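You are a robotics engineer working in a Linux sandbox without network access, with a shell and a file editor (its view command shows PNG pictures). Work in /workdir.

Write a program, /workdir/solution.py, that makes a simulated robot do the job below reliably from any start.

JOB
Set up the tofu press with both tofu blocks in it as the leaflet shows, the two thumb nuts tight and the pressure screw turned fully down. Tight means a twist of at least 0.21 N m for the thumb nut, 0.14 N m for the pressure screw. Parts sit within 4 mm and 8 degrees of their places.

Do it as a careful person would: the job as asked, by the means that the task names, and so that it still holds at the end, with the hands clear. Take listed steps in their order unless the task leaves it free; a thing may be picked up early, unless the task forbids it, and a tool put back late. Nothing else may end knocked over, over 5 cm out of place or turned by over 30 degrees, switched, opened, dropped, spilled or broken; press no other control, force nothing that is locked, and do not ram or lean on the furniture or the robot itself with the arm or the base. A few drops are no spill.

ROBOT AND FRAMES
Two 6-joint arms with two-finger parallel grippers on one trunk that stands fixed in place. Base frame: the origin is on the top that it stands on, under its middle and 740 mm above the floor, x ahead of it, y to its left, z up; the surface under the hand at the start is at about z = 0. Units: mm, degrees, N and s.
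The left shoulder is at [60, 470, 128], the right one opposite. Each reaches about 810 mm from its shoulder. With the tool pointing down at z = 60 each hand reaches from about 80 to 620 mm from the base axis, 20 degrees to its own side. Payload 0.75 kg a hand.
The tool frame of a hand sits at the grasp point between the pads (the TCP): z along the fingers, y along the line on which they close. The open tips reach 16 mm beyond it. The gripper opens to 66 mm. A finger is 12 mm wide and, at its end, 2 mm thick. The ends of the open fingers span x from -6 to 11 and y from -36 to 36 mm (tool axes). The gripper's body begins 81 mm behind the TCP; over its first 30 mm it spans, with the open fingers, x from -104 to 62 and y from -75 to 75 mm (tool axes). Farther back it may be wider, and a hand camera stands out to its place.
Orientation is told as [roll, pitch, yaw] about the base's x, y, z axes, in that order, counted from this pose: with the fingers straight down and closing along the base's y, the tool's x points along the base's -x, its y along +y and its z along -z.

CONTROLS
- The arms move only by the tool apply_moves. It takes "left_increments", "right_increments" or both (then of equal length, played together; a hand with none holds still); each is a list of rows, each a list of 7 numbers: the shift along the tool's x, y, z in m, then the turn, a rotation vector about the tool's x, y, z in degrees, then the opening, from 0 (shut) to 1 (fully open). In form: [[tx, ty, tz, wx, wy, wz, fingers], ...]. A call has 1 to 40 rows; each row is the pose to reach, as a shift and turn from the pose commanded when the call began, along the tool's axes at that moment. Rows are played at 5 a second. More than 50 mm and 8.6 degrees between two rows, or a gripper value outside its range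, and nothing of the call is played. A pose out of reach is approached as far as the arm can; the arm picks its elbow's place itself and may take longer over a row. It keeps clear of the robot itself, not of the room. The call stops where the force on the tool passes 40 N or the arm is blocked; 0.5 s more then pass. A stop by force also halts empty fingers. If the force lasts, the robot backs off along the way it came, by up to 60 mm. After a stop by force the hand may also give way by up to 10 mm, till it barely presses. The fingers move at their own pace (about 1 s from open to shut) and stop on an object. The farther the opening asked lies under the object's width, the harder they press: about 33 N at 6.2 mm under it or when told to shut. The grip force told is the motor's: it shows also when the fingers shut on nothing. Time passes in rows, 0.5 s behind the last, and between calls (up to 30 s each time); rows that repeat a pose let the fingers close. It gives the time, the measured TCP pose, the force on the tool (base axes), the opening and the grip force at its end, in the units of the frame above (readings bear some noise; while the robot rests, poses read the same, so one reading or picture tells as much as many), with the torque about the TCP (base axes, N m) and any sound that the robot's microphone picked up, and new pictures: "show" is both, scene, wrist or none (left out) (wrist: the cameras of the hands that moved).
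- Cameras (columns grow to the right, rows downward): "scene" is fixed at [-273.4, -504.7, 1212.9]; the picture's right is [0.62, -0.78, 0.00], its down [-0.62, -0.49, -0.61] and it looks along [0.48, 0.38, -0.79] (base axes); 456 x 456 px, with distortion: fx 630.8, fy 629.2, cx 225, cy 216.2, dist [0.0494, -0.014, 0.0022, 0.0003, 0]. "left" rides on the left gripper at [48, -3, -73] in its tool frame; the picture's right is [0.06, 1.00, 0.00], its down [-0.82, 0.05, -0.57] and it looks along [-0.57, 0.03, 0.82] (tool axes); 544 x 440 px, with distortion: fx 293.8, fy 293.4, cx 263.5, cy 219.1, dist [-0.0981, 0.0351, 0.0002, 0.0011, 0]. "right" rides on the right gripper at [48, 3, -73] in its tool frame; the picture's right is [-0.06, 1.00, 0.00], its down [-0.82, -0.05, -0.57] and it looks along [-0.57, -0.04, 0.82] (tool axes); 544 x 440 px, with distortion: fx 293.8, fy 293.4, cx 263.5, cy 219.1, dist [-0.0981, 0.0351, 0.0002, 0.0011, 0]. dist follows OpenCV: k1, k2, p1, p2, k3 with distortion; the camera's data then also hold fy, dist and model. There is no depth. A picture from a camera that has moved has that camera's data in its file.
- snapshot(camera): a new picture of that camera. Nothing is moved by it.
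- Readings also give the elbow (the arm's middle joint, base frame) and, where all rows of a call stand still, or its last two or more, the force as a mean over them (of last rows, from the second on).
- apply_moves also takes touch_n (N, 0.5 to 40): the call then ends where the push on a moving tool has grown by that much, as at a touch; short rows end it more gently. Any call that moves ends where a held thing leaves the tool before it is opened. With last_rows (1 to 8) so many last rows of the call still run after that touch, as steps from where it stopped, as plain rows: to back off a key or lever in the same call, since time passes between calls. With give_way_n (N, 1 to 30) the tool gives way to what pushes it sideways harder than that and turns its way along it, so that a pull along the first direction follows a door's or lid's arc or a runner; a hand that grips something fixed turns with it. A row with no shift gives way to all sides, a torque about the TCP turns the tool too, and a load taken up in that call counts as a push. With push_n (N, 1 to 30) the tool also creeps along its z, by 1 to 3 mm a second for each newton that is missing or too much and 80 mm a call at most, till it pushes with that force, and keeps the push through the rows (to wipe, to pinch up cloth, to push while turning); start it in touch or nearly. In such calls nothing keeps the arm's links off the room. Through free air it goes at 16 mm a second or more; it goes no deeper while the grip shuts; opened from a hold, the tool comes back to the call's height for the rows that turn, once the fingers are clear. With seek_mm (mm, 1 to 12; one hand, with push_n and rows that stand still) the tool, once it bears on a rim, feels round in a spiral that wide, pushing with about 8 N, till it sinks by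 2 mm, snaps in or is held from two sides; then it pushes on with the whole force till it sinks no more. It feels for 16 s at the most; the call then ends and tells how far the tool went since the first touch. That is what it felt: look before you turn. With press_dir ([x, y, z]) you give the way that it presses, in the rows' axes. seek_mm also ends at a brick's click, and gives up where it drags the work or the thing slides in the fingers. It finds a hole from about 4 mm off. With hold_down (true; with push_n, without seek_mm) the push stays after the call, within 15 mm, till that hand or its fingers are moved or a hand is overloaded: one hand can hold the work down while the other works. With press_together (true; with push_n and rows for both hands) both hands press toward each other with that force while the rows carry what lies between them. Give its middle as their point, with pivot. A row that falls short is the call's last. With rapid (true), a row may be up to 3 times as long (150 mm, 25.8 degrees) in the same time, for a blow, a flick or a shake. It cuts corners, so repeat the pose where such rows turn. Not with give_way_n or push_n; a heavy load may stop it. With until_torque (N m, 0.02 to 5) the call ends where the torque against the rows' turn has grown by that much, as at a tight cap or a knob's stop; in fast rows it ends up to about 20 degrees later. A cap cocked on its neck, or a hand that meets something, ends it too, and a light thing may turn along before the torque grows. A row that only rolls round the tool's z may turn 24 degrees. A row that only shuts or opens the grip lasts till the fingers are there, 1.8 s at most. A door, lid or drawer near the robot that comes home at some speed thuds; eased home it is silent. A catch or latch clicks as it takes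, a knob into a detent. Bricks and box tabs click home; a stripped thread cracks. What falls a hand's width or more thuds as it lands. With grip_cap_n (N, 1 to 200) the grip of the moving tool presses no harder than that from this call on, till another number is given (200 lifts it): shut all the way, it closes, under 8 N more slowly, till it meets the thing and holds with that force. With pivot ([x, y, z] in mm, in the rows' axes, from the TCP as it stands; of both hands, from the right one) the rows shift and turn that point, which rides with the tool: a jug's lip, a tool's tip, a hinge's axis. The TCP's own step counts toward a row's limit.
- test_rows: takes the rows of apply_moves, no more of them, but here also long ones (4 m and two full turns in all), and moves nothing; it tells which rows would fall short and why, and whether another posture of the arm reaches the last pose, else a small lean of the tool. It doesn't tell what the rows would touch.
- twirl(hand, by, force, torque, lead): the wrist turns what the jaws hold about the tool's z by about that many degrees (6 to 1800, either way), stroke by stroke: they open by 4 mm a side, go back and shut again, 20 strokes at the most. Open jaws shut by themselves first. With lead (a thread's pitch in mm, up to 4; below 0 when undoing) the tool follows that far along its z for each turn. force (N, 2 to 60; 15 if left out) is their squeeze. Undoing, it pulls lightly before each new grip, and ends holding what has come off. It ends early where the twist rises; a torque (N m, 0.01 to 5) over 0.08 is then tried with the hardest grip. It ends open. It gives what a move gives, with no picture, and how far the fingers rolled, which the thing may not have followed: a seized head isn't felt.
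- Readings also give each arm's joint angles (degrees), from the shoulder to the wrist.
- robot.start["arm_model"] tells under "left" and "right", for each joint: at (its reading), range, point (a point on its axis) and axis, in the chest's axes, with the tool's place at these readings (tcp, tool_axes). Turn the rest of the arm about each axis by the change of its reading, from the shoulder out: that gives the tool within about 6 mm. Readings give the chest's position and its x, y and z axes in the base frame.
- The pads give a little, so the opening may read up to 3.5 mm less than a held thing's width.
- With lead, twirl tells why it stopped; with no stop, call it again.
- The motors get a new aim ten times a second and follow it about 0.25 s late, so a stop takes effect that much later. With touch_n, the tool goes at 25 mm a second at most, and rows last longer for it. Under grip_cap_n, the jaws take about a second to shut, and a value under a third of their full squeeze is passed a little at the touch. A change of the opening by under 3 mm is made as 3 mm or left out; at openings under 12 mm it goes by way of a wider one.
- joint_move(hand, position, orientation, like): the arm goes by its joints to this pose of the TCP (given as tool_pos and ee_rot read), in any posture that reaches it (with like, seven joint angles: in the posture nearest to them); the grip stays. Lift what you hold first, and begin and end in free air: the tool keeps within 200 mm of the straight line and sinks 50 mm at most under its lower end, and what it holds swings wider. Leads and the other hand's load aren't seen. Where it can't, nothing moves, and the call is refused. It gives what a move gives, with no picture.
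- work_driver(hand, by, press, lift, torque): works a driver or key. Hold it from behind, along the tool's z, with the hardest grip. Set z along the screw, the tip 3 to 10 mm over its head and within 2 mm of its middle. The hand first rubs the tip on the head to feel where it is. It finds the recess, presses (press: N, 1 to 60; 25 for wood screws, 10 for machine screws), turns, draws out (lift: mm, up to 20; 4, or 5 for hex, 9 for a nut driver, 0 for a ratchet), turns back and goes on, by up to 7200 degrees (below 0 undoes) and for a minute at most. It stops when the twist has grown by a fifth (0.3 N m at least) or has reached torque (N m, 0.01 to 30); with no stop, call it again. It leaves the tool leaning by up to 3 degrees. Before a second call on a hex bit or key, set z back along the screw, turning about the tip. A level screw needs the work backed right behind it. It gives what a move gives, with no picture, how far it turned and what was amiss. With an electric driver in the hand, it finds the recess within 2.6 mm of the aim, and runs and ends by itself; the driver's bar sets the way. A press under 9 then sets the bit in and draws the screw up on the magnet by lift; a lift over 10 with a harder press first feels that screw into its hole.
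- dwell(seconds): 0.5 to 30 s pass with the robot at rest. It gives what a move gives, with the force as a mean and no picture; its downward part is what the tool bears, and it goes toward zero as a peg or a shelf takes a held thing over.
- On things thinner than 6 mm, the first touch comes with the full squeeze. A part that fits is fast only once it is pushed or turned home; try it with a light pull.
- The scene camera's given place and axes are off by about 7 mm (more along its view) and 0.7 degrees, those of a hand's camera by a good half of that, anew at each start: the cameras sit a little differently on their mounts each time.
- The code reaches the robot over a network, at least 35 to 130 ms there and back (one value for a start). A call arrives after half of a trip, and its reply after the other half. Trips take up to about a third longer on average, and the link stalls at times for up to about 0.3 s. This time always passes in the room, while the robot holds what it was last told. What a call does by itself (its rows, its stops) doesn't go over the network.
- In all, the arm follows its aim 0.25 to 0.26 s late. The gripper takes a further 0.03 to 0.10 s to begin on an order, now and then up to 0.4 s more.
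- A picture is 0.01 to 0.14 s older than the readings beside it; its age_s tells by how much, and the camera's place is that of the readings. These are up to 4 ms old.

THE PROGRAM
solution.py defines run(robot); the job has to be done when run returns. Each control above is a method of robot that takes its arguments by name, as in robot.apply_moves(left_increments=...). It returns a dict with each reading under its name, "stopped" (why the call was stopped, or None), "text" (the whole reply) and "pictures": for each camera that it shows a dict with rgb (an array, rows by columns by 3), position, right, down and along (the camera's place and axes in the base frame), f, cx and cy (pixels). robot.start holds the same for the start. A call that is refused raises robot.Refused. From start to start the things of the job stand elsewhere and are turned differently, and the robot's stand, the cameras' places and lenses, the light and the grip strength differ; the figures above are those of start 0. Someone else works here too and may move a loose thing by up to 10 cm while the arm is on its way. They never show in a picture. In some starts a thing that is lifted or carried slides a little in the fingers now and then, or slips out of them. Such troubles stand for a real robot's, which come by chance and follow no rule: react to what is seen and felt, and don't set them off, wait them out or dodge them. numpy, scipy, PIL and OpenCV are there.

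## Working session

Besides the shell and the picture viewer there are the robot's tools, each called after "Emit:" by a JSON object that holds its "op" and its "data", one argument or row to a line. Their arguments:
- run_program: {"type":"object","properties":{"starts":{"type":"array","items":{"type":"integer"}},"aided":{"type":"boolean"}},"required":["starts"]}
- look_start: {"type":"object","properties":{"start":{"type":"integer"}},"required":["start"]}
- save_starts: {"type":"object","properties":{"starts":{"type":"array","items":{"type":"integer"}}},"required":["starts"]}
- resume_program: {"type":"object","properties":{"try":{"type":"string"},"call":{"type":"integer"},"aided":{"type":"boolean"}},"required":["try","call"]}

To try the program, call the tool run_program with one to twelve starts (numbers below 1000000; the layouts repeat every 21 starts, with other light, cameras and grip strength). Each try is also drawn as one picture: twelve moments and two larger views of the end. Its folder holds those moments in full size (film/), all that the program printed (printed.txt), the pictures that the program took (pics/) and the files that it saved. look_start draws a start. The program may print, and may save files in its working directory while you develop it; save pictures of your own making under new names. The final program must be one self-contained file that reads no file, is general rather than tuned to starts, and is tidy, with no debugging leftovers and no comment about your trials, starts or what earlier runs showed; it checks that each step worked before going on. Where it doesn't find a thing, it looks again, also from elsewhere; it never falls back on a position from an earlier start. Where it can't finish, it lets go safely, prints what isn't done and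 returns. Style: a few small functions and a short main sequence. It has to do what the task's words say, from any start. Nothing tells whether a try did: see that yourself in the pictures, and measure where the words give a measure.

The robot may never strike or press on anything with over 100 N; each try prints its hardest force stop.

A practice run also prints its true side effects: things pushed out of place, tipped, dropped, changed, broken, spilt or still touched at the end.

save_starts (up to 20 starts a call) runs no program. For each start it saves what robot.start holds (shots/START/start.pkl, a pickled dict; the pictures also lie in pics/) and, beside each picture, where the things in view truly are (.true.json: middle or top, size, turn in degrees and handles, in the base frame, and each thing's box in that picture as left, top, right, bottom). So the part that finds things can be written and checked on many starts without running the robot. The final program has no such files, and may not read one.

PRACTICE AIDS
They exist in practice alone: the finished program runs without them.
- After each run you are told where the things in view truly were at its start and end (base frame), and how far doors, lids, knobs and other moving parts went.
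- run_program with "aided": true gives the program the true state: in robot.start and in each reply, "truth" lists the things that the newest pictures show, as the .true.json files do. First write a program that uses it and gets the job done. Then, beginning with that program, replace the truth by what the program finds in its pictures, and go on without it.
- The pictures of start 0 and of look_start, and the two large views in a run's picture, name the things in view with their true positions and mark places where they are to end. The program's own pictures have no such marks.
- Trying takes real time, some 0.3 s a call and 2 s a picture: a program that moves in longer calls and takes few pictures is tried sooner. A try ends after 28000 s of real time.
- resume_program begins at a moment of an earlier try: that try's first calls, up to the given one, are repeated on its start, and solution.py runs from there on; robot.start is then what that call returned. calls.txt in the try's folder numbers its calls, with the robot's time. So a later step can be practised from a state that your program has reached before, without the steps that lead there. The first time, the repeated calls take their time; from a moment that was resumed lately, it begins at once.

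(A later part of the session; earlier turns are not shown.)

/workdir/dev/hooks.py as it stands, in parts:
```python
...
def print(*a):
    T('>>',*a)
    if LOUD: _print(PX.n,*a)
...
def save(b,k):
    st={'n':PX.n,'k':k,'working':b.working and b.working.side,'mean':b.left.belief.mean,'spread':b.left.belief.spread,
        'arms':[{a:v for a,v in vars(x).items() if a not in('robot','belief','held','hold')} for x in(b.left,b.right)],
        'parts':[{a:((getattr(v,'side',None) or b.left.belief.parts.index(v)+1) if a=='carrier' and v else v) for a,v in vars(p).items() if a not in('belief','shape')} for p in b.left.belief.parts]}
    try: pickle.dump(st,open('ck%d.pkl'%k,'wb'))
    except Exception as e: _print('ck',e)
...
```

Emit:
{"op": "run_program", "data": {
  "starts": [301,302,303,304,305,306,307,308,309,310,311,312]
}}

```text
start 301: the program ran to its end; ended at 1204 s after 861 calls; force stops 0; side effects: none; picture: runs/069_start301/film.png
truly, at the start (base frame, mm): tofu press base middle [382.0, 43.0, 71.0], turned -174.0 degrees; drip pan middle [247.0, 294.0, 14.0], turned -94.0 degrees; tofu mold middle [349.0, 287.0, 35.0], turned -94.0 degrees; tofu block middle [432.0, 325.0, 24.0], turned -103.0 degrees; tofu block middle [441.0, 237.0, 24.0], turned -94.0 degrees; pressing plate middle [256.0, -310.0, 19.0], turned -91.0 degrees; cross bar middle [326.0, -311.0, 12.0], turned -91.0 degrees; nylon washer middle [425.0, -243.0, 15.0], turned -91.0 degrees; nylon washer middle [424.0, -303.0, 15.0], turned -91.0 degrees; thumb nut middle [494.0, -380.0, 12.0], turned 142.0 degrees; thumb nut middle [280.0, -209.0, 12.0], turned -1.0 degrees; pressure screw middle [379.0, -248.0, 24.0], turned -3.0 degrees; blue prep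 tray middle [341.0, 278.0, 6.0], turned -94.0 degrees; beige prep tray middle [359.0, -312.0, 15.0], turned -91.0 degrees; tofu press leaflet middle [633.0, 134.0, 133.0], turned -93.0 degrees; napkin middle [322.0, 514.0, 17.0], its own corners [[263.0, 577.0, 1.0], [244.0, 437.0, 1.0], [401.0, 448.0, 1.0], [384.0, 594.0, 1.0]], 25% lying open
truly, at the end (base frame, mm): tofu press base middle [247.0, -25.0, 71.0], turned 175.0 degrees; drip pan middle [248.0, -26.0, 32.0], turned -5.0 degrees; tofu mold middle [248.0, -25.0, 57.0], turned -5.0 degrees; tofu block middle [274.0, -26.0, 54.0], turned 175.0 degrees; tofu block middle [224.0, -23.0, 54.0], turned -5.0 degrees; pressing plate middle [249.0, -25.0, 89.0], turned -5.0 degrees; cross bar middle [248.0, -26.0, 120.0], turned 175.0 degrees; thumb nut middle [156.0, -17.0, 140.0], turned -144.0 degrees; thumb nut middle [339.0, -33.0, 140.0], turned 72.0 degrees; pressure screw middle [248.0, -26.0, 133.0], turned -136.0 degrees; napkin middle [322.0, 514.0, 17.0], its own corners [[263.0, 577.0, 1.0], [244.0, 437.0, 1.0], [401.0, 448.0, 1.0], [384.0, 594.0, 1.0]], 25% lying open; beige prep tray middle [359.0, -312.0, 15.0], turned -91.0 degrees; blue prep tray middle [341.0, 278.0, 6.0], turned -94.0 degrees
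The thumb nut is down and has borne 0.44 N m.
The thumb nut is down and has borne 0.34 N m.
The pressure screw is down and has borne 0.57 N m.
The tofu press is set up.

start 302: the program ran to its end; ended at 1145 s after 808 calls; force stops 0; side effects: none; picture: runs/069_start302/film.png
truly, at the start (base frame, mm): tofu press base middle [341.0, 9.0, 71.0], turned -36.0 degrees; drip pan middle [246.0, 295.0, 14.0], turned -87.0 degrees; tofu mold middle [348.0, 300.0, 35.0], turned -87.0 degrees; tofu block middle [441.0, 349.0, 24.0], turned -87.0 degrees; tofu block middle [445.0, 260.0, 24.0], turned -87.0 degrees; pressing plate middle [264.0, -259.0, 19.0], turned -120.0 degrees; cross bar middle [357.0, -308.0, 12.0], turned 85.0 degrees; nylon washer middle [424.0, -236.0, 15.0], turned -96.0 degrees; nylon washer middle [417.0, -296.0, 15.0], turned -96.0 degrees; thumb nut middle [476.0, -242.0, 12.0], turned -96.0 degrees; thumb nut middle [463.0, -398.0, 12.0], turned 111.0 degrees; pressure screw middle [262.0, -381.0, 24.0], turned -106.0 degrees; blue prep tray middle [341.0, 290.0, 6.0], turned -87.0 degrees; beige prep tray middle [352.0, -299.0, 15.0], turned -96.0 degrees; tofu press leaflet middle [644.0, -20.0, 133.0], turned -90.0 degrees; napkin middle [322.0, 514.0, 17.0], its own corners [[263.0, 577.0, 1.0], [244.0, 437.0, 1.0], [401.0, 448.0, 1.0], [384.0, 594.0, 1.0]], 25% lying open
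truly, at the end (base frame, mm): tofu press base middle [233.0, -34.0, 71.0], turned -6.0 degrees; drip pan middle [233.0, -35.0, 32.0], turned -6.0 degrees; tofu mold middle [233.0, -34.0, 57.0], turned -6.0 degrees; tofu block middle [207.0, -30.0, 54.0], turned -6.0 degrees; tofu block middle [259.0, -36.0, 54.0], turned 174.0 degrees; pressing plate middle [233.0, -34.0, 89.0], turned -6.0 degrees; cross bar middle [234.0, -35.0, 120.0], turned -6.0 degrees; nylon washer middle [324.0, -45.0, 130.0], turned -17.0 degrees; nylon washer middle [142.0, -24.0, 130.0], turned -31.0 degrees; thumb nut middle [324.0, -45.0, 140.0], turned -131.0 degrees; thumb nut middle [141.0, -24.0, 140.0], turned -176.0 degrees; pressure screw middle [234.0, -35.0, 133.0], turned -87.0 degrees; napkin middle [322.0, 514.0, 17.0], its own corners [[263.0, 577.0, 1.0], [244.0, 437.0, 1.0], [401.0, 448.0, 1.0], [384.0, 594.0, 1.0]], 25% lying open; blue prep tray middle [341.0, 290.0, 6.0], turned -87.0 degrees; beige prep tray middle [352.0, -299.0, 15.0], turned -96.0 degrees
The thumb nut is down and has borne 0.35 N m.
The thumb nut is down and has borne 0.38 N m.
The pressure screw is down and has borne 0.48 N m.
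The tofu press is set up.

start 303: the program ran to its end; ended at 1236 s after 830 calls; force stops 0; side effects: none; picture: runs/069_start303/film.png
truly, at the start (base frame, mm): tofu press base middle [309.0, -8.0, 71.0], turned -119.0 degrees; drip pan middle [245.0, 270.0, 14.0], turned -89.0 degrees; tofu mold middle [348.0, 271.0, 35.0], turned -89.0 degrees; tofu block middle [442.0, 335.0, 24.0], turned 55.0 degrees; tofu block middle [401.0, 173.0, 24.0], turned -88.0 degrees; pressing plate middle [261.0, -335.0, 19.0], turned -88.0 degrees; cross bar middle [331.0, -332.0, 12.0], turned -88.0 degrees; nylon washer middle [426.0, -259.0, 15.0], turned -88.0 degrees; nylon washer middle [428.0, -319.0, 15.0], turned -88.0 degrees; thumb nut middle [479.0, -257.0, 12.0], turned -88.0 degrees; thumb nut middle [488.0, -367.0, 12.0], turned 164.0 degrees; pressure screw middle [268.0, -249.0, 18.0], turned -70.0 degrees; blue prep tray middle [340.0, 261.0, 6.0], turned -89.0 degrees; beige prep tray middle [364.0, -331.0, 15.0], turned -88.0 degrees; tofu press leaflet middle [642.0, -2.0, 133.0], turned -91.0 degrees
truly, at the end (base frame, mm): tofu press base middle [235.0, -23.0, 71.0], turned 176.0 degrees; drip pan middle [234.0, -23.0, 32.0], turned -4.0 degrees; tofu mold middle [235.0, -22.0, 57.0], turned -4.0 degrees; tofu block middle [209.0, -20.0, 54.0], turned 176.0 degrees; tofu block middle [261.0, -23.0, 54.0], turned 177.0 degrees; pressing plate middle [235.0, -21.0, 89.0], turned -4.0 degrees; cross bar middle [235.0, -22.0, 120.0], turned 176.0 degrees; thumb nut middle [327.0, -29.0, 140.0], turned -160.0 degrees; thumb nut middle [143.0, -16.0, 140.0], turned -129.0 degrees; pressure screw middle [235.0, -22.0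, 133.0], turned 117.0 degrees; napkin middle [322.0, 514.0, 17.0], its own corners [[263.0, 577.0, 1.0], [244.0, 437.0, 1.0], [401.0, 448.0, 1.0], [384.0, 594.0, 1.0]], 25% lying open; beige prep tray middle [364.0, -331.0, 15.0], turned -88.0 degrees; blue prep tray middle [340.0, 261.0, 6.0], turned -89.0 degrees; bamboo peg middle [247.0, 775.0, 52.0], turned -90.0 degrees; bamboo peg middle [203.0, 775.0, 52.0], turned -90.0 degrees; bamboo peg middle [159.0, 775.0, 52.0], turned -90.0 degrees
The thumb nut is down and has borne 0.35 N m.
The thumb nut is down and has borne 0.34 N m.
The pressure screw is down and has borne 0.58 N m.
The tofu press is set up.

start 304: the program ran to its end; ended at 1303 s after 854 calls; force stops 0; side effects: none; picture: runs/069_start304/film.png
truly, at the start (base frame, mm): tofu press base middle [323.0, 48.0, 71.0], turned 174.0 degrees; drip pan middle [253.0, 296.0, 14.0], turned -91.0 degrees; tofu mold middle [356.0, 295.0, 35.0], turned -91.0 degrees; tofu block middle [451.0, 339.0, 24.0], turned -91.0 degrees; tofu block middle [437.0, 260.0, 24.0], turned -6.0 degrees; pressing plate middle [256.0, -295.0, 19.0], turned -93.0 degrees; cross bar middle [326.0, -298.0, 12.0], turned -93.0 degrees; nylon washer middle [427.0, -233.0, 15.0], turned -93.0 degrees; thumb nut middle [476.0, -289.0, 12.0], turned -9.0 degrees; thumb nut middle [378.0, -309.0, 12.0], turned 117.0 degrees; pressure screw middle [425.0, -422.0, 30.0], turned 109.0 degrees; beige prep tray middle [359.0, -300.0, 15.0], turned -93.0 degrees; blue prep tray middle [348.0, 285.0, 6.0], turned -91.0 degrees; tofu press leaflet middle [640.0, 23.0, 133.0], turned -88.0 degrees
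truly, at the end (base frame, mm): tofu press base middle [252.0, -27.0, 71.0], turned 172.0 degrees; drip pan middle [251.0, -27.0, 32.0], turned -8.0 degrees; tofu mold middle [252.0, -28.0, 57.0], turned -9.0 degrees; tofu block middle [226.0, -24.0, 54.0], turned -9.0 degrees; tofu block middle [277.0, -31.0, 54.0], turned 171.0 degrees; pressing plate middle [253.0, -28.0, 89.0], turned -9.0 degrees; cross bar middle [251.0, -26.0, 120.0], turned 172.0 degrees; thumb nut middle [161.0, -14.0, 140.0], turned 116.0 degrees; thumb nut middle [343.0, -41.0, 140.0], turned -142.0 degrees; pressure screw middle [251.0, -26.0, 133.0], turned -129.0 degrees; napkin middle [322.0, 514.0, 17.0], its own corners [[263.0, 577.0, 1.0], [244.0, 437.0, 1.0], [401.0, 448.0, 1.0], [384.0, 594.0, 1.0]], 25% lying open; beige prep tray middle [359.0, -300.0, 15.0], turned -93.0 degrees; blue prep tray middle [348.0, 285.0, 6.0], turned -91.0 degrees
The thumb nut is down and has borne 0.36 N m.
The thumb nut is down and has borne 0.34 N m.
The pressure screw is down and has borne 0.50 N m.
The tofu press is set up.

start 305: the program ran to its end; ended at 1469 s after 931 calls; force stops 0; side effects: none; picture: runs/069_start305/film.png
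truly, at the start (base frame, mm): tofu press base middle [341.0, -15.0, 71.0], turned -40.0 degrees; drip pan middle [262.0, 309.0, 14.0], turned -94.0 degrees; tofu mold middle [364.0, 301.0, 35.0], turned -94.0 degrees; tofu block middle [481.0, 349.0, 24.0], turned 179.0 degrees; tofu block middle [456.0, 249.0, 24.0], turned -94.0 degrees; pressing plate middle [263.0, -300.0, 19.0], turned -90.0 degrees; cross bar middle [343.0, -293.0, 12.0], turned -88.0 degrees; nylon washer middle [431.0, -230.0, 15.0], turned -90.0 degrees; nylon washer middle [431.0, -290.0, 15.0], turned -90.0 degrees; thumb nut middle [230.0, -392.0, 12.0], turned -138.0 degrees; thumb nut middle [494.0, -400.0, 12.0], turned -51.0 degrees; pressure screw middle [404.0, -358.0, 33.0], turned -124.0 degrees; beige prep tray middle [366.0, -300.0, 15.0], turned -90.0 degrees; blue prep tray middle [355.0, 292.0, 6.0], turned -94.0 degrees; tofu press leaflet middle [643.0, -32.0, 133.0], turned -89.0 degrees
truly, at the end (base frame, mm): tofu press base middle [234.0, -28.0, 71.0], turned -10.0 degrees; drip pan middle [234.0, -29.0, 32.0], turned -10.0 degrees; tofu mold middle [234.0, -29.0, 57.0], turned -10.0 degrees; tofu block middle [259.0, -33.0, 54.0], turned 169.0 degrees; tofu block middle [209.0, -23.0, 54.0], turned -11.0 degrees; pressing plate middle [234.0, -29.0, 89.0], turned -10.0 degrees; cross bar middle [234.0, -28.0, 120.0], turned 170.0 degrees; thumb nut middle [144.0, -11.0, 140.0], turned -93.0 degrees; thumb nut middle [325.0, -45.0, 140.0], turned -31.0 degrees; pressure screw middle [234.0, -28.0, 133.0], turned -119.0 degrees; napkin middle [322.0, 514.0, 17.0], its own corners [[263.0, 577.0, 1.0], [244.0, 437.0, 1.0], [401.0, 448.0, 1.0], [384.0, 594.0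, 1.0]], 25% lying open; blue prep tray middle [355.0, 292.0, 6.0], turned -94.0 degrees; beige prep tray middle [366.0, -299.0, 15.0], turned -90.0 degrees; bamboo peg middle [203.0, 775.0, 52.0], turned -90.0 degrees; bamboo peg middle [159.0, 775.0, 52.0], turned -90.0 degrees; bamboo peg middle [115.0, 775.0, 52.0], turned -90.0 degrees
first nut: the fingers shut to 33 mm on the thumb nut
The thumb nut is down and has borne 0.39 N m.
second nut: the right arm was stopped: stopped in row 25 (right hand): the held thing left the tool; the commanded pose is now the measured one
The thumb nut is down and has borne 0.43 N m.
The pressure screw is down and has borne 0.46 N m.
The tofu press is set up.

start 306: the program ran to its end; ended at 1268 s after 895 calls; force stops 0; side effects: none; picture: runs/069_start306/film.png
truly, at the start (base frame, mm): tofu press base middle [315.0, 94.0, 71.0], turned -58.0 degrees; drip pan middle [261.0, 399.0, 14.0], turned -89.0 degrees; tofu mold middle [364.0, 402.0, 35.0], turned -89.0 degrees; tofu block middle [471.0, 412.0, 24.0], turned -53.0 degrees; tofu block middle [395.0, 306.0, 24.0], turned -87.0 degrees; pressing plate middle [259.0, -215.0, 19.0], turned -89.0 degrees; cross bar middle [329.0, -214.0, 12.0], turned -89.0 degrees; nylon washer middle [426.0, -143.0, 15.0], turned -89.0 degrees; nylon washer middle [427.0, -203.0, 15.0], turned -89.0 degrees; thumb nut middle [482.0, -166.0, 12.0], turned -27.0 degrees; thumb nut middle [484.0, -241.0, 12.0], turned -36.0 degrees; pressure screw middle [483.0, -94.0, 24.0], turned 172.0 degrees; beige prep tray middle [362.0, -213.0, 15.0], turned -89.0 degrees; blue prep tray middle [356.0, 391.0, 6.0], turned -89.0 degrees; tofu press leaflet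 middle [641.0, 139.0, 133.0], turned -90.0 degrees
truly, at the end (base frame, mm): tofu press base middle [236.0, -19.0, 71.0], turned -7.0 degrees; drip pan middle [235.0, -19.0, 32.0], turned 173.0 degrees; tofu mold middle [235.0, -19.0, 57.0], turned -7.0 degrees; tofu block middle [261.0, -21.0, 54.0], turned 173.0 degrees; tofu block middle [210.0, -16.0, 54.0], turned -7.0 degrees; pressing plate middle [236.0, -19.0, 89.0], turned -7.0 degrees; cross bar middle [235.0, -19.0, 120.0], turned 173.0 degrees; nylon washer middle [326.0, -31.0, 130.0], turned -12.0 degrees; thumb nut middle [144.0, -8.0, 140.0], turned -64.0 degrees; thumb nut middle [327.0, -30.0, 140.0], turned -131.0 degrees; pressure screw middle [235.0, -19.0, 133.0], turned -168.0 degrees; blue prep tray middle [356.0, 391.0, 6.0], turned -89.0 degrees; napkin middle [322.0, 614.0, 17.0], its own corners [[263.0, 677.0, 1.0], [244.0, 537.0, 1.0], [401.0, 548.0, 1.0], [384.0, 694.0, 1.0]], 25% lying open; beige prep tray middle [362.0, -217.0, 15.0], turned -89.0 degrees
The thumb nut is down and has borne 0.34 N m.
The thumb nut is down and has borne 0.37 N m.
The pressure screw is down and has borne 0.71 N m.
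The tofu press is set up.

start 307: the program ran to its end; ended at 1244 s after 840 calls; force stops 0; side effects: none; picture: runs/069_start307/film.png
truly, at the start (base frame, mm): tofu press base middle [251.0, -7.0, 71.0], turned 46.0 degrees; drip pan middle [200.0, 284.0, 14.0], turned -91.0 degrees; tofu mold middle [303.0, 283.0, 35.0], turned -91.0 degrees; tofu block middle [398.0, 326.0, 24.0], turned -91.0 degrees; tofu block middle [408.0, 247.0, 24.0], turned 50.0 degrees; pressing plate middle [213.0, -300.0, 19.0], turned -90.0 degrees; cross bar middle [283.0, -300.0, 12.0], turned -90.0 degrees; nylon washer middle [381.0, -230.0, 15.0], turned -90.0 degrees; nylon washer middle [381.0, -290.0, 15.0], turned -90.0 degrees; thumb nut middle [430.0, -211.0, 12.0], turned 94.0 degrees; thumb nut middle [433.0, -383.0, 12.0], turned 66.0 degrees; pressure screw middle [113.0, -168.0, 20.0], turned 159.0 degrees; tofu press leaflet middle [586.0, 0.0, 133.0], turned -90.0 degrees; blue prep tray middle [295.0, 273.0, 6.0], turned -91.0 degrees; beige prep tray middle [316.0, -300.0, 15.0], turned -90.0 degrees
truly, at the end (base frame, mm): tofu press base middle [232.0, -32.0, 71.0], turned -5.0 degrees; drip pan middle [231.0, -32.0, 32.0], turned -5.0 degrees; tofu mold middle [233.0, -31.0, 57.0], turned -6.0 degrees; tofu block middle [206.0, -28.0, 54.0], turned -6.0 degrees; tofu block middle [259.0, -34.0, 54.0], turned -6.0 degrees; pressing plate middle [232.0, -31.0, 89.0], turned -6.0 degrees; cross bar middle [232.0, -32.0, 120.0], turned 175.0 degrees; nylon washer middle [323.0, -41.0, 130.0], turned -11.0 degrees; nylon washer middle [140.0, -23.0, 130.0], turned -20.0 degrees; thumb nut middle [324.0, -41.0, 140.0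], turned 73.0 degrees; thumb nut middle [140.0, -23.0, 140.0], turned 142.0 degrees; pressure screw middle [232.0, -32.0, 133.0], turned 128.0 degrees; napkin middle [272.0, 514.0, 17.0], its own corners [[213.0, 577.0, 1.0], [194.0, 437.0, 1.0], [351.0, 448.0, 1.0], [334.0, 594.0, 1.0]], 25% lying open; beige prep tray middle [316.0, -300.0, 15.0], turned -90.0 degrees; blue prep tray middle [295.0, 273.0, 6.0], turned -91.0 degrees; bamboo peg middle [197.0, 775.0, 52.0], turned -90.0 degrees
The thumb nut is down and has borne 0.37 N m.
The thumb nut is down and has borne 0.34 N m.
The pressure screw is down and has borne 0.73 N m.
The tofu press is set up.

start 308: the program ran to its end; ended at 1186 s after 808 calls; force stops 0; side effects: none; picture: runs/069_start308/film.png
truly, at the start (base frame, mm): tofu press base middle [311.0, 70.0, 71.0], turned 7.0 degrees; drip pan middle [263.0, 312.0, 14.0], turned -92.0 degrees; tofu mold middle [366.0, 308.0, 35.0], turned -92.0 degrees; tofu block middle [462.0, 350.0, 24.0], turned -92.0 degrees; tofu block middle [466.0, 226.0, 24.0], turned 82.0 degrees; pressing plate middle [255.0, -336.0, 19.0], turned -104.0 degrees; cross bar middle [325.0, -300.0, 12.0], turned -87.0 degrees; nylon washer middle [419.0, -225.0, 15.0], turned -87.0 degrees; nylon washer middle [422.0, -285.0, 15.0], turned -87.0 degrees; thumb nut middle [375.0, -302.0, 12.0], turned 105.0 degrees; thumb nut middle [475.0, -282.0, 12.0], turned -87.0 degrees; pressure screw middle [271.0, -232.0, 18.0], turned -49.0 degrees; beige prep tray middle [357.0, -298.0, 15.0], turned -87.0 degrees; blue prep tray middle [357.0, 299.0, 6.0], turned -92.0 degrees; tofu press leaflet middle [640.0, -7.0, 133.0], turned -91.0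 degrees
truly, at the end (base frame, mm): tofu press base middle [233.0, -32.0, 71.0], turned -5.0 degrees; drip pan middle [233.0, -32.0, 32.0], turned -5.0 degrees; tofu mold middle [233.0, -31.0, 57.0], turned -5.0 degrees; tofu block middle [207.0, -28.0, 54.0], turned -5.0 degrees; tofu block middle [259.0, -33.0, 54.0], turned -5.0 degrees; pressing plate middle [233.0, -32.0, 89.0], turned -5.0 degrees; cross bar middle [234.0, -32.0, 120.0], turned 175.0 degrees; nylon washer middle [142.0, -23.0, 130.0], turned -19.0 degrees; nylon washer middle [325.0, -40.0, 130.0], turned -1.0 degrees; thumb nut middle [325.0, -40.0, 140.0], turned 161.0 degrees; thumb nut middle [142.0, -23.0, 140.0], turned 28.0 degrees; pressure screw middle [234.0, -32.0, 133.0], turned -84.0 degrees; napkin middle [322.0, 514.0, 17.0], its own corners [[263.0, 577.0, 1.0], [244.0, 437.0, 1.0], [401.0, 448.0, 1.0], [384.0, 594.0, 1.0]], 25% lying open; beige prep tray middle [357.0, -298.0, 15.0], turned -87.0 degrees; blue prep tray middle [357.0, 299.0, 6.0], turned -92.0 degrees; bamboo peg middle [247.0, 775.0, 52.0], turned -90.0 degrees
The thumb nut is down and has borne 0.37 N m.
The thumb nut is down and has borne 0.35 N m.
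The pressure screw is down and has borne 0.61 N m.
The tofu press is set up.

start 309: the program ran to its end; ended at 1228 s after 844 calls; force stops 0; side effects: none; picture: runs/069_start309/film.png
truly, at the start (base frame, mm): tofu press base middle [312.0, 59.0, 71.0], turned -17.0 degrees; drip pan middle [221.0, 310.0, 14.0], turned -90.0 degrees; tofu mold middle [337.0, 274.0, 35.0], turned 89.0 degrees; tofu block middle [419.0, 355.0, 24.0], turned -90.0 degrees; tofu block middle [419.0, 265.0, 24.0], turned -90.0 degrees; pressing plate middle [213.0, -300.0, 19.0], turned -90.0 degrees; cross bar middle [283.0, -300.0, 12.0], turned -90.0 degrees; nylon washer middle [381.0, -230.0, 15.0], turned -90.0 degrees; nylon washer middle [381.0, -290.0, 15.0], turned -90.0 degrees; thumb nut middle [445.0, -211.0, 12.0], turned -116.0 degrees; thumb nut middle [442.0, -383.0, 12.0], turned 92.0 degrees; pressure screw middle [166.0, -201.0, 24.0], turned 143.0 degrees; blue prep tray middle [316.0, 300.0, 6.0], turned -90.0 degrees; beige prep tray middle [316.0, -300.0, 15.0], turned -90.0 degrees; tofu press leaflet middle [586.0, 0.0, 133.0], turned -90.0 degrees; napkin middle [272.0, 514.0, 17.0], its own corners [[213.0, 577.0, 1.0], [194.0, 437.0, 1.0], [351.0, 448.0, 1.0], [334.0, 594.0, 1.0]], 25% lying open
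truly, at the end (base frame, mm): tofu press base middle [245.0, -19.0, 71.0], turned -4.0 degrees; drip pan middle [245.0, -20.0, 32.0], turned -4.0 degrees; tofu mold middle [245.0, -18.0, 57.0], turned 176.0 degrees; tofu block middle [218.0, -16.0, 54.0], turned -4.0 degrees; tofu block middle [269.0, -22.0, 54.0], turned 176.0 degrees; pressing plate middle [245.0, -19.0, 89.0], turned -4.0 degrees; cross bar middle [244.0, -19.0, 120.0], turned 175.0 degrees; nylon washer middle [336.0, -26.0, 130.0], turned -15.0 degrees; nylon washer middle [153.0, -12.0, 130.0], turned -38.0 degrees; thumb nut middle [337.0, -26.0, 140.0], turned -139.0 degrees; thumb nut middle [153.0, -12.0, 140.0], turned 147.0 degrees; pressure screw middle [244.0, -19.0, 133.0], turned -139.0 degrees; napkin middle [272.0, 514.0, 17.0], its own corners [[213.0, 577.0, 1.0], [194.0, 437.0, 1.0], [351.0, 448.0, 1.0], [334.0, 594.0, 1.0]], 25% lying open; blue prep tray middle [316.0, 300.0, 6.0], turned -90.0 degrees; beige prep tray middle [316.0, -300.0, 15.0], turned -90.0 degrees
The thumb nut is down and has borne 0.39 N m.
The thumb nut is down and has borne 0.38 N m.
The pressure screw is down and has borne 0.83 N m.
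The tofu press is set up.

start 310: the program ran to its end; ended at 1266 s after 847 calls; force stops 0; side effects: none; picture: runs/069_start310/film.png
truly, at the start (base frame, mm): tofu press base middle [324.0, 73.0, 71.0], turned -172.0 degrees; drip pan middle [264.0, 332.0, 14.0], turned -91.0 degrees; tofu mold middle [367.0, 330.0, 35.0], turned -91.0 degrees; tofu block middle [462.0, 373.0, 24.0], turned -91.0 degrees; tofu block middle [461.0, 283.0, 24.0], turned -91.0 degrees; pressing plate middle [263.0, -250.0, 19.0], turned -90.0 degrees; cross bar middle [333.0, -250.0, 12.0], turned -90.0 degrees; nylon washer middle [431.0, -180.0, 15.0], turned -90.0 degrees; nylon washer middle [431.0, -240.0, 15.0], turned -90.0 degrees; thumb nut middle [484.0, -180.0, 12.0], turned -90.0 degrees; thumb nut middle [236.0, -153.0, 12.0], turned -98.0 degrees; pressure screw middle [457.0, -379.0, 24.0], turned -96.0 degrees; beige prep tray middle [366.0, -250.0, 15.0], turned -90.0 degrees; blue prep tray middle [358.0, 320.0, 6.0], turned -91.0 degrees; tofu press leaflet middle [642.0, 64.0, 133.0], turned -89.0 degrees
truly, at the end (base frame, mm): tofu press base middle [244.0, -27.0, 71.0], turned 173.0 degrees; drip pan middle [244.0, -28.0, 32.0], turned -7.0 degrees; tofu mold middle [245.0, -28.0, 57.0], turned -7.0 degrees; tofu block middle [271.0, -30.0, 54.0], turned 173.0 degrees; tofu block middle [218.0, -24.0, 54.0], turned -7.0 degrees; pressing plate middle [244.0, -27.0, 89.0], turned -7.0 degrees; cross bar middle [244.0, -27.0, 120.0], turned 173.0 degrees; nylon washer middle [153.0, -16.0, 130.0], turned -29.0 degrees; nylon washer middle [335.0, -38.0, 130.0], turned -6.0 degrees; thumb nut middle [335.0, -37.0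, 140.0], turned -158.0 degrees; thumb nut middle [153.0, -16.0, 140.0], turned -44.0 degrees; pressure screw middle [244.0, -27.0, 133.0], turned -92.0 degrees; napkin middle [322.0, 564.0, 17.0], its own corners [[263.0, 627.0, 1.0], [244.0, 487.0, 1.0], [401.0, 498.0, 1.0], [384.0, 644.0, 1.0]], 25% lying open; blue prep tray middle [358.0, 320.0, 6.0], turned -91.0 degrees; beige prep tray middle [366.0, -250.0, 15.0], turned -90.0 degrees
The thumb nut is down and has borne 0.35 N m.
The thumb nut is down and has borne 0.37 N m.
The pressure screw is down and has borne 0.57 N m.
The tofu press is set up.

start 311: the program ran to its end; ended at 1178 s after 826 calls; force stops 0; side effects: none; picture: runs/069_start311/film.png
truly, at the start (base frame, mm): tofu press base middle [349.0, 15.0, 71.0], turned -136.0 degrees; drip pan middle [252.0, 301.0, 14.0], turned -88.0 degrees; tofu mold middle [355.0, 305.0, 35.0], turned -88.0 degrees; tofu block middle [452.0, 315.0, 24.0], turned 168.0 degrees; tofu block middle [446.0, 227.0, 24.0], turned -28.0 degrees; pressing plate middle [261.0, -291.0, 19.0], turned -92.0 degrees; cross bar middle [331.0, -293.0, 12.0], turned -92.0 degrees; nylon washer middle [431.0, -227.0, 15.0], turned -92.0 degrees; nylon washer middle [429.0, -287.0, 15.0], turned -92.0 degrees; thumb nut middle [490.0, -206.0, 12.0], turned -11.0 degrees; thumb nut middle [482.0, -289.0, 12.0], turned -92.0 degrees; pressure screw middle [495.0, -349.0, 24.0], turned -20.0 degrees; beige prep tray middle [364.0, -294.0, 15.0], turned -92.0 degrees; blue prep tray middle [348.0, 295.0, 6.0], turned -88.0 degrees; tofu press leaflet middle [636.0, 0.0, 133.0], turned -90.0 degrees
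truly, at the end (base frame, mm): tofu press base middle [235.0, -30.0, 71.0], turned 176.0 degrees; drip pan middle [235.0, -30.0, 32.0], turned -3.0 degrees; tofu mold middle [235.0, -30.0, 57.0], turned -4.0 degrees; tofu block middle [259.0, -32.0, 54.0], turned -4.0 degrees; tofu block middle [210.0, -28.0, 54.0], turned -4.0 degrees; pressing plate middle [235.0, -30.0, 89.0], turned -3.0 degrees; cross bar middle [234.0, -30.0, 120.0], turned 177.0 degrees; nylon washer middle [143.0, -25.0, 130.0], turned -19.0 degrees; nylon washer middle [326.0, -36.0, 130.0], turned -25.0 degrees; thumb nut middle [326.0, -36.0, 140.0], turned -34.0 degrees; thumb nut middle [143.0, -25.0, 140.0], turned 29.0 degrees; pressure screw middle [234.0, -30.0, 133.0], turned -87.0 degrees; napkin middle [322.0, 514.0, 17.0], its own corners [[263.0, 577.0, 1.0], [244.0, 437.0, 1.0], [401.0, 448.0, 1.0], [384.0, 594.0, 1.0]], 25% lying open; blue prep tray middle [348.0, 295.0, 6.0], turned -88.0 degrees; beige prep tray middle [364.0, -294.0, 15.0], turned -92.0 degrees; bamboo peg middle [247.0, 775.0, 52.0], turned -90.0 degrees
The thumb nut is down and has borne 0.34 N m.
The thumb nut is down and has borne 0.43 N m.
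The pressure screw is down and has borne 0.69 N m.
The tofu press is set up.

start 312: the program ran to its end; ended at 1208 s after 859 calls; force stops 0; side effects: none; picture: runs/069_start312/film.png
truly, at the start (base frame, mm): tofu press base middle [295.0, 59.0, 71.0], turned 158.0 degrees; drip pan middle [247.0, 314.0, 14.0], turned -90.0 degrees; tofu mold middle [350.0, 314.0, 35.0], turned -90.0 degrees; tofu block middle [448.0, 309.0, 24.0], turned 80.0 degrees; tofu block middle [440.0, 234.0, 24.0], turned -87.0 degrees; pressing plate middle [258.0, -300.0, 19.0], turned -92.0 degrees; cross bar middle [328.0, -303.0, 12.0], turned -92.0 degrees; nylon washer middle [428.0, -236.0, 15.0], turned -92.0 degrees; nylon washer middle [426.0, -296.0, 15.0], turned -92.0 degrees; thumb nut middle [379.0, -206.0, 12.0], turned -17.0 degrees; thumb nut middle [495.0, -395.0, 12.0], turned -29.0 degrees; pressure screw middle [474.0, -316.0, 24.0], turned -122.0 degrees; blue prep tray middle [342.0, 304.0, 6.0], turned -90.0 degrees; tofu press leaflet middle [642.0, 17.0, 133.0], turned -89.0 degrees; beige prep tray middle [361.0, -304.0, 15.0], turned -92.0 degrees
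truly, at the end (base frame, mm): tofu press base middle [240.0, -24.0, 71.0], turned 174.0 degrees; drip pan middle [241.0, -25.0, 32.0], turned -6.0 degrees; tofu mold middle [241.0, -24.0, 57.0], turned -6.0 degrees; tofu block middle [216.0, -24.0, 54.0], turned 174.0 degrees; tofu block middle [268.0, -28.0, 54.0], turned 174.0 degrees; pressing plate middle [241.0, -24.0, 89.0], turned -6.0 degrees; cross bar middle [240.0, -23.0, 120.0], turned 174.0 degrees; thumb nut middle [332.0, -33.0, 140.0], turned 41.0 degrees; thumb nut middle [149.0, -14.0, 140.0], turned 26.0 degrees; pressure screw middle [240.0, -23.0, 133.0], turned -78.0 degrees; napkin middle [322.0, 514.0, 17.0], its own corners [[263.0, 577.0, 1.0], [244.0, 437.0, 1.0], [401.0, 448.0, 1.0], [384.0, 594.0, 1.0]], 25% lying open; blue prep tray middle [342.0, 304.0, 6.0], turned -90.0 degrees; beige prep tray middle [361.0, -304.0, 15.0], turned -92.0 degrees
The thumb nut is down and has borne 0.34 N m.
The thumb nut is down and has borne 0.38 N m.
The pressure screw is down and has borne 0.76 N m.
The tofu press is set up.
```

View /workdir/runs/069_start305/film.png

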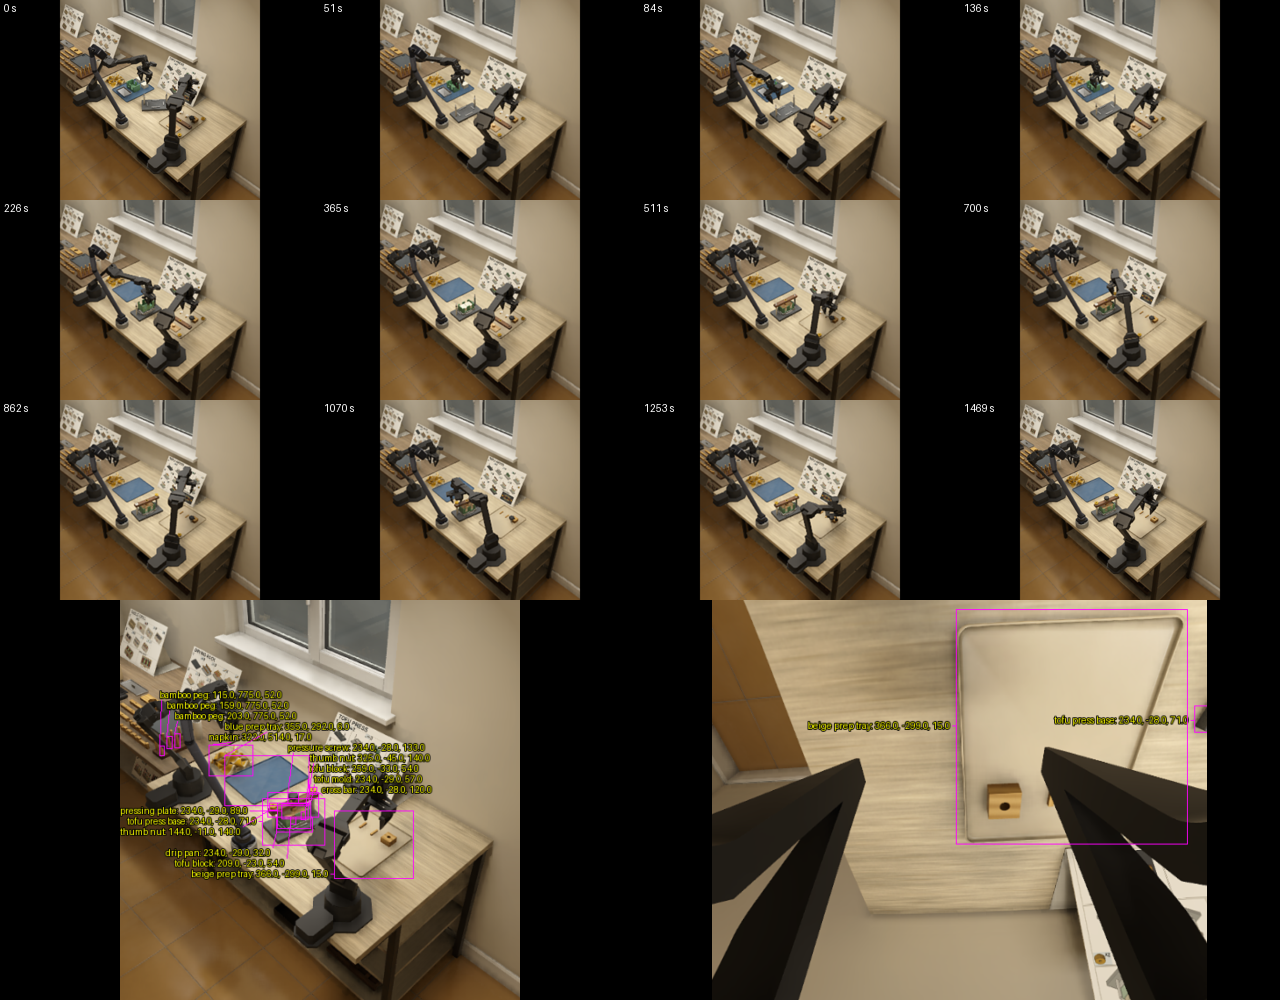

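```bash
cd /workdir; ls runs/069_start305 runs/069_start305/film; ls runs/069_start305/pics | tail -5; cat dev/end.py; cat runs/069_start305/printed.txt
```

```text
runs/069_start305:
calls.txt
film
film.png
pics
printed.txt
solution.py

runs/069_start305/film:
00_0s.png
01_51s.png
02_84s.png
03_136s.png
04_226s.png
05_365s.png
06_511s.png
07_700s.png
08_862s.png
09_1070s.png
10_1253s.png
11_1469s.png
946_right.png
959_right.json
959_right.png
971_right.json
971_right.png
# summary of runs: failures and final offsets (from last truths)
import sys,glob,pickle,numpy as np,re
for d in sorted(sum((glob.glob('/workdir/runs/%s_start*'%a) for a in sys.argv[1:]),[]),key=lambda d:(d[14:17],int(d.split('start')[1]))):
    L=open(d+'/trace.txt').read().split('\n'); steps=[l for l in L if '== step' in l]
    print('#',d[14:],'calls',L[-2].split()[0],'last',steps[-1].split('step')[1] if steps else '')
    for l in L:
        if '>>' in l and not re.search('>> (==|lowered|off|regrip|strain)',l): print('    ',l.replace('>> ','')[:150])
first nut: the fingers shut to 33 mm on the thumb nut
The thumb nut is down and has borne 0.39 N m.
second nut: the right arm was stopped: stopped in row 25 (right hand): the held thing left the tool; the commanded pose is now the measured one
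The thumb nut is down and has borne 0.43 N m.
The pressure screw is down and has borne 0.46 N m.
The tofu press is set up.
```

```bash
cd /workdir; python3 - <<'E'
import glob,re
from PIL import Image, ImageDraw
ims=[]
for s in range(301,313):
    fs=sorted(glob.glob(f'runs/069_start{s}/film/11_*.png'))
    im=Image.open(fs[0]).convert('RGB')
    w,h=im.size
    c=im.crop((int(w*.28),int(h*.42),int(w*.58),int(h*.68))).resize((410,356),Image.LANCZOS)
    ImageDraw.Draw(c).text((4,4),str(s),fill=(255,255,0))
    ims.append(c)
M=Image.new('RGB',(410*4,356*3))
for i,c in enumerate(ims): M.paste(c,(410*(i%4),356*(i//4)))
M.save('dev/m1.png'); print(w,h)
E
grep -n "left the tool" runs/069_start305/calls.txt | head; head -3 runs/069_start305/calls.txt
```

```text
640 400
1 2.8 s apply_moves
2 6.9 s apply_moves
3 7.0 s snapshot
```

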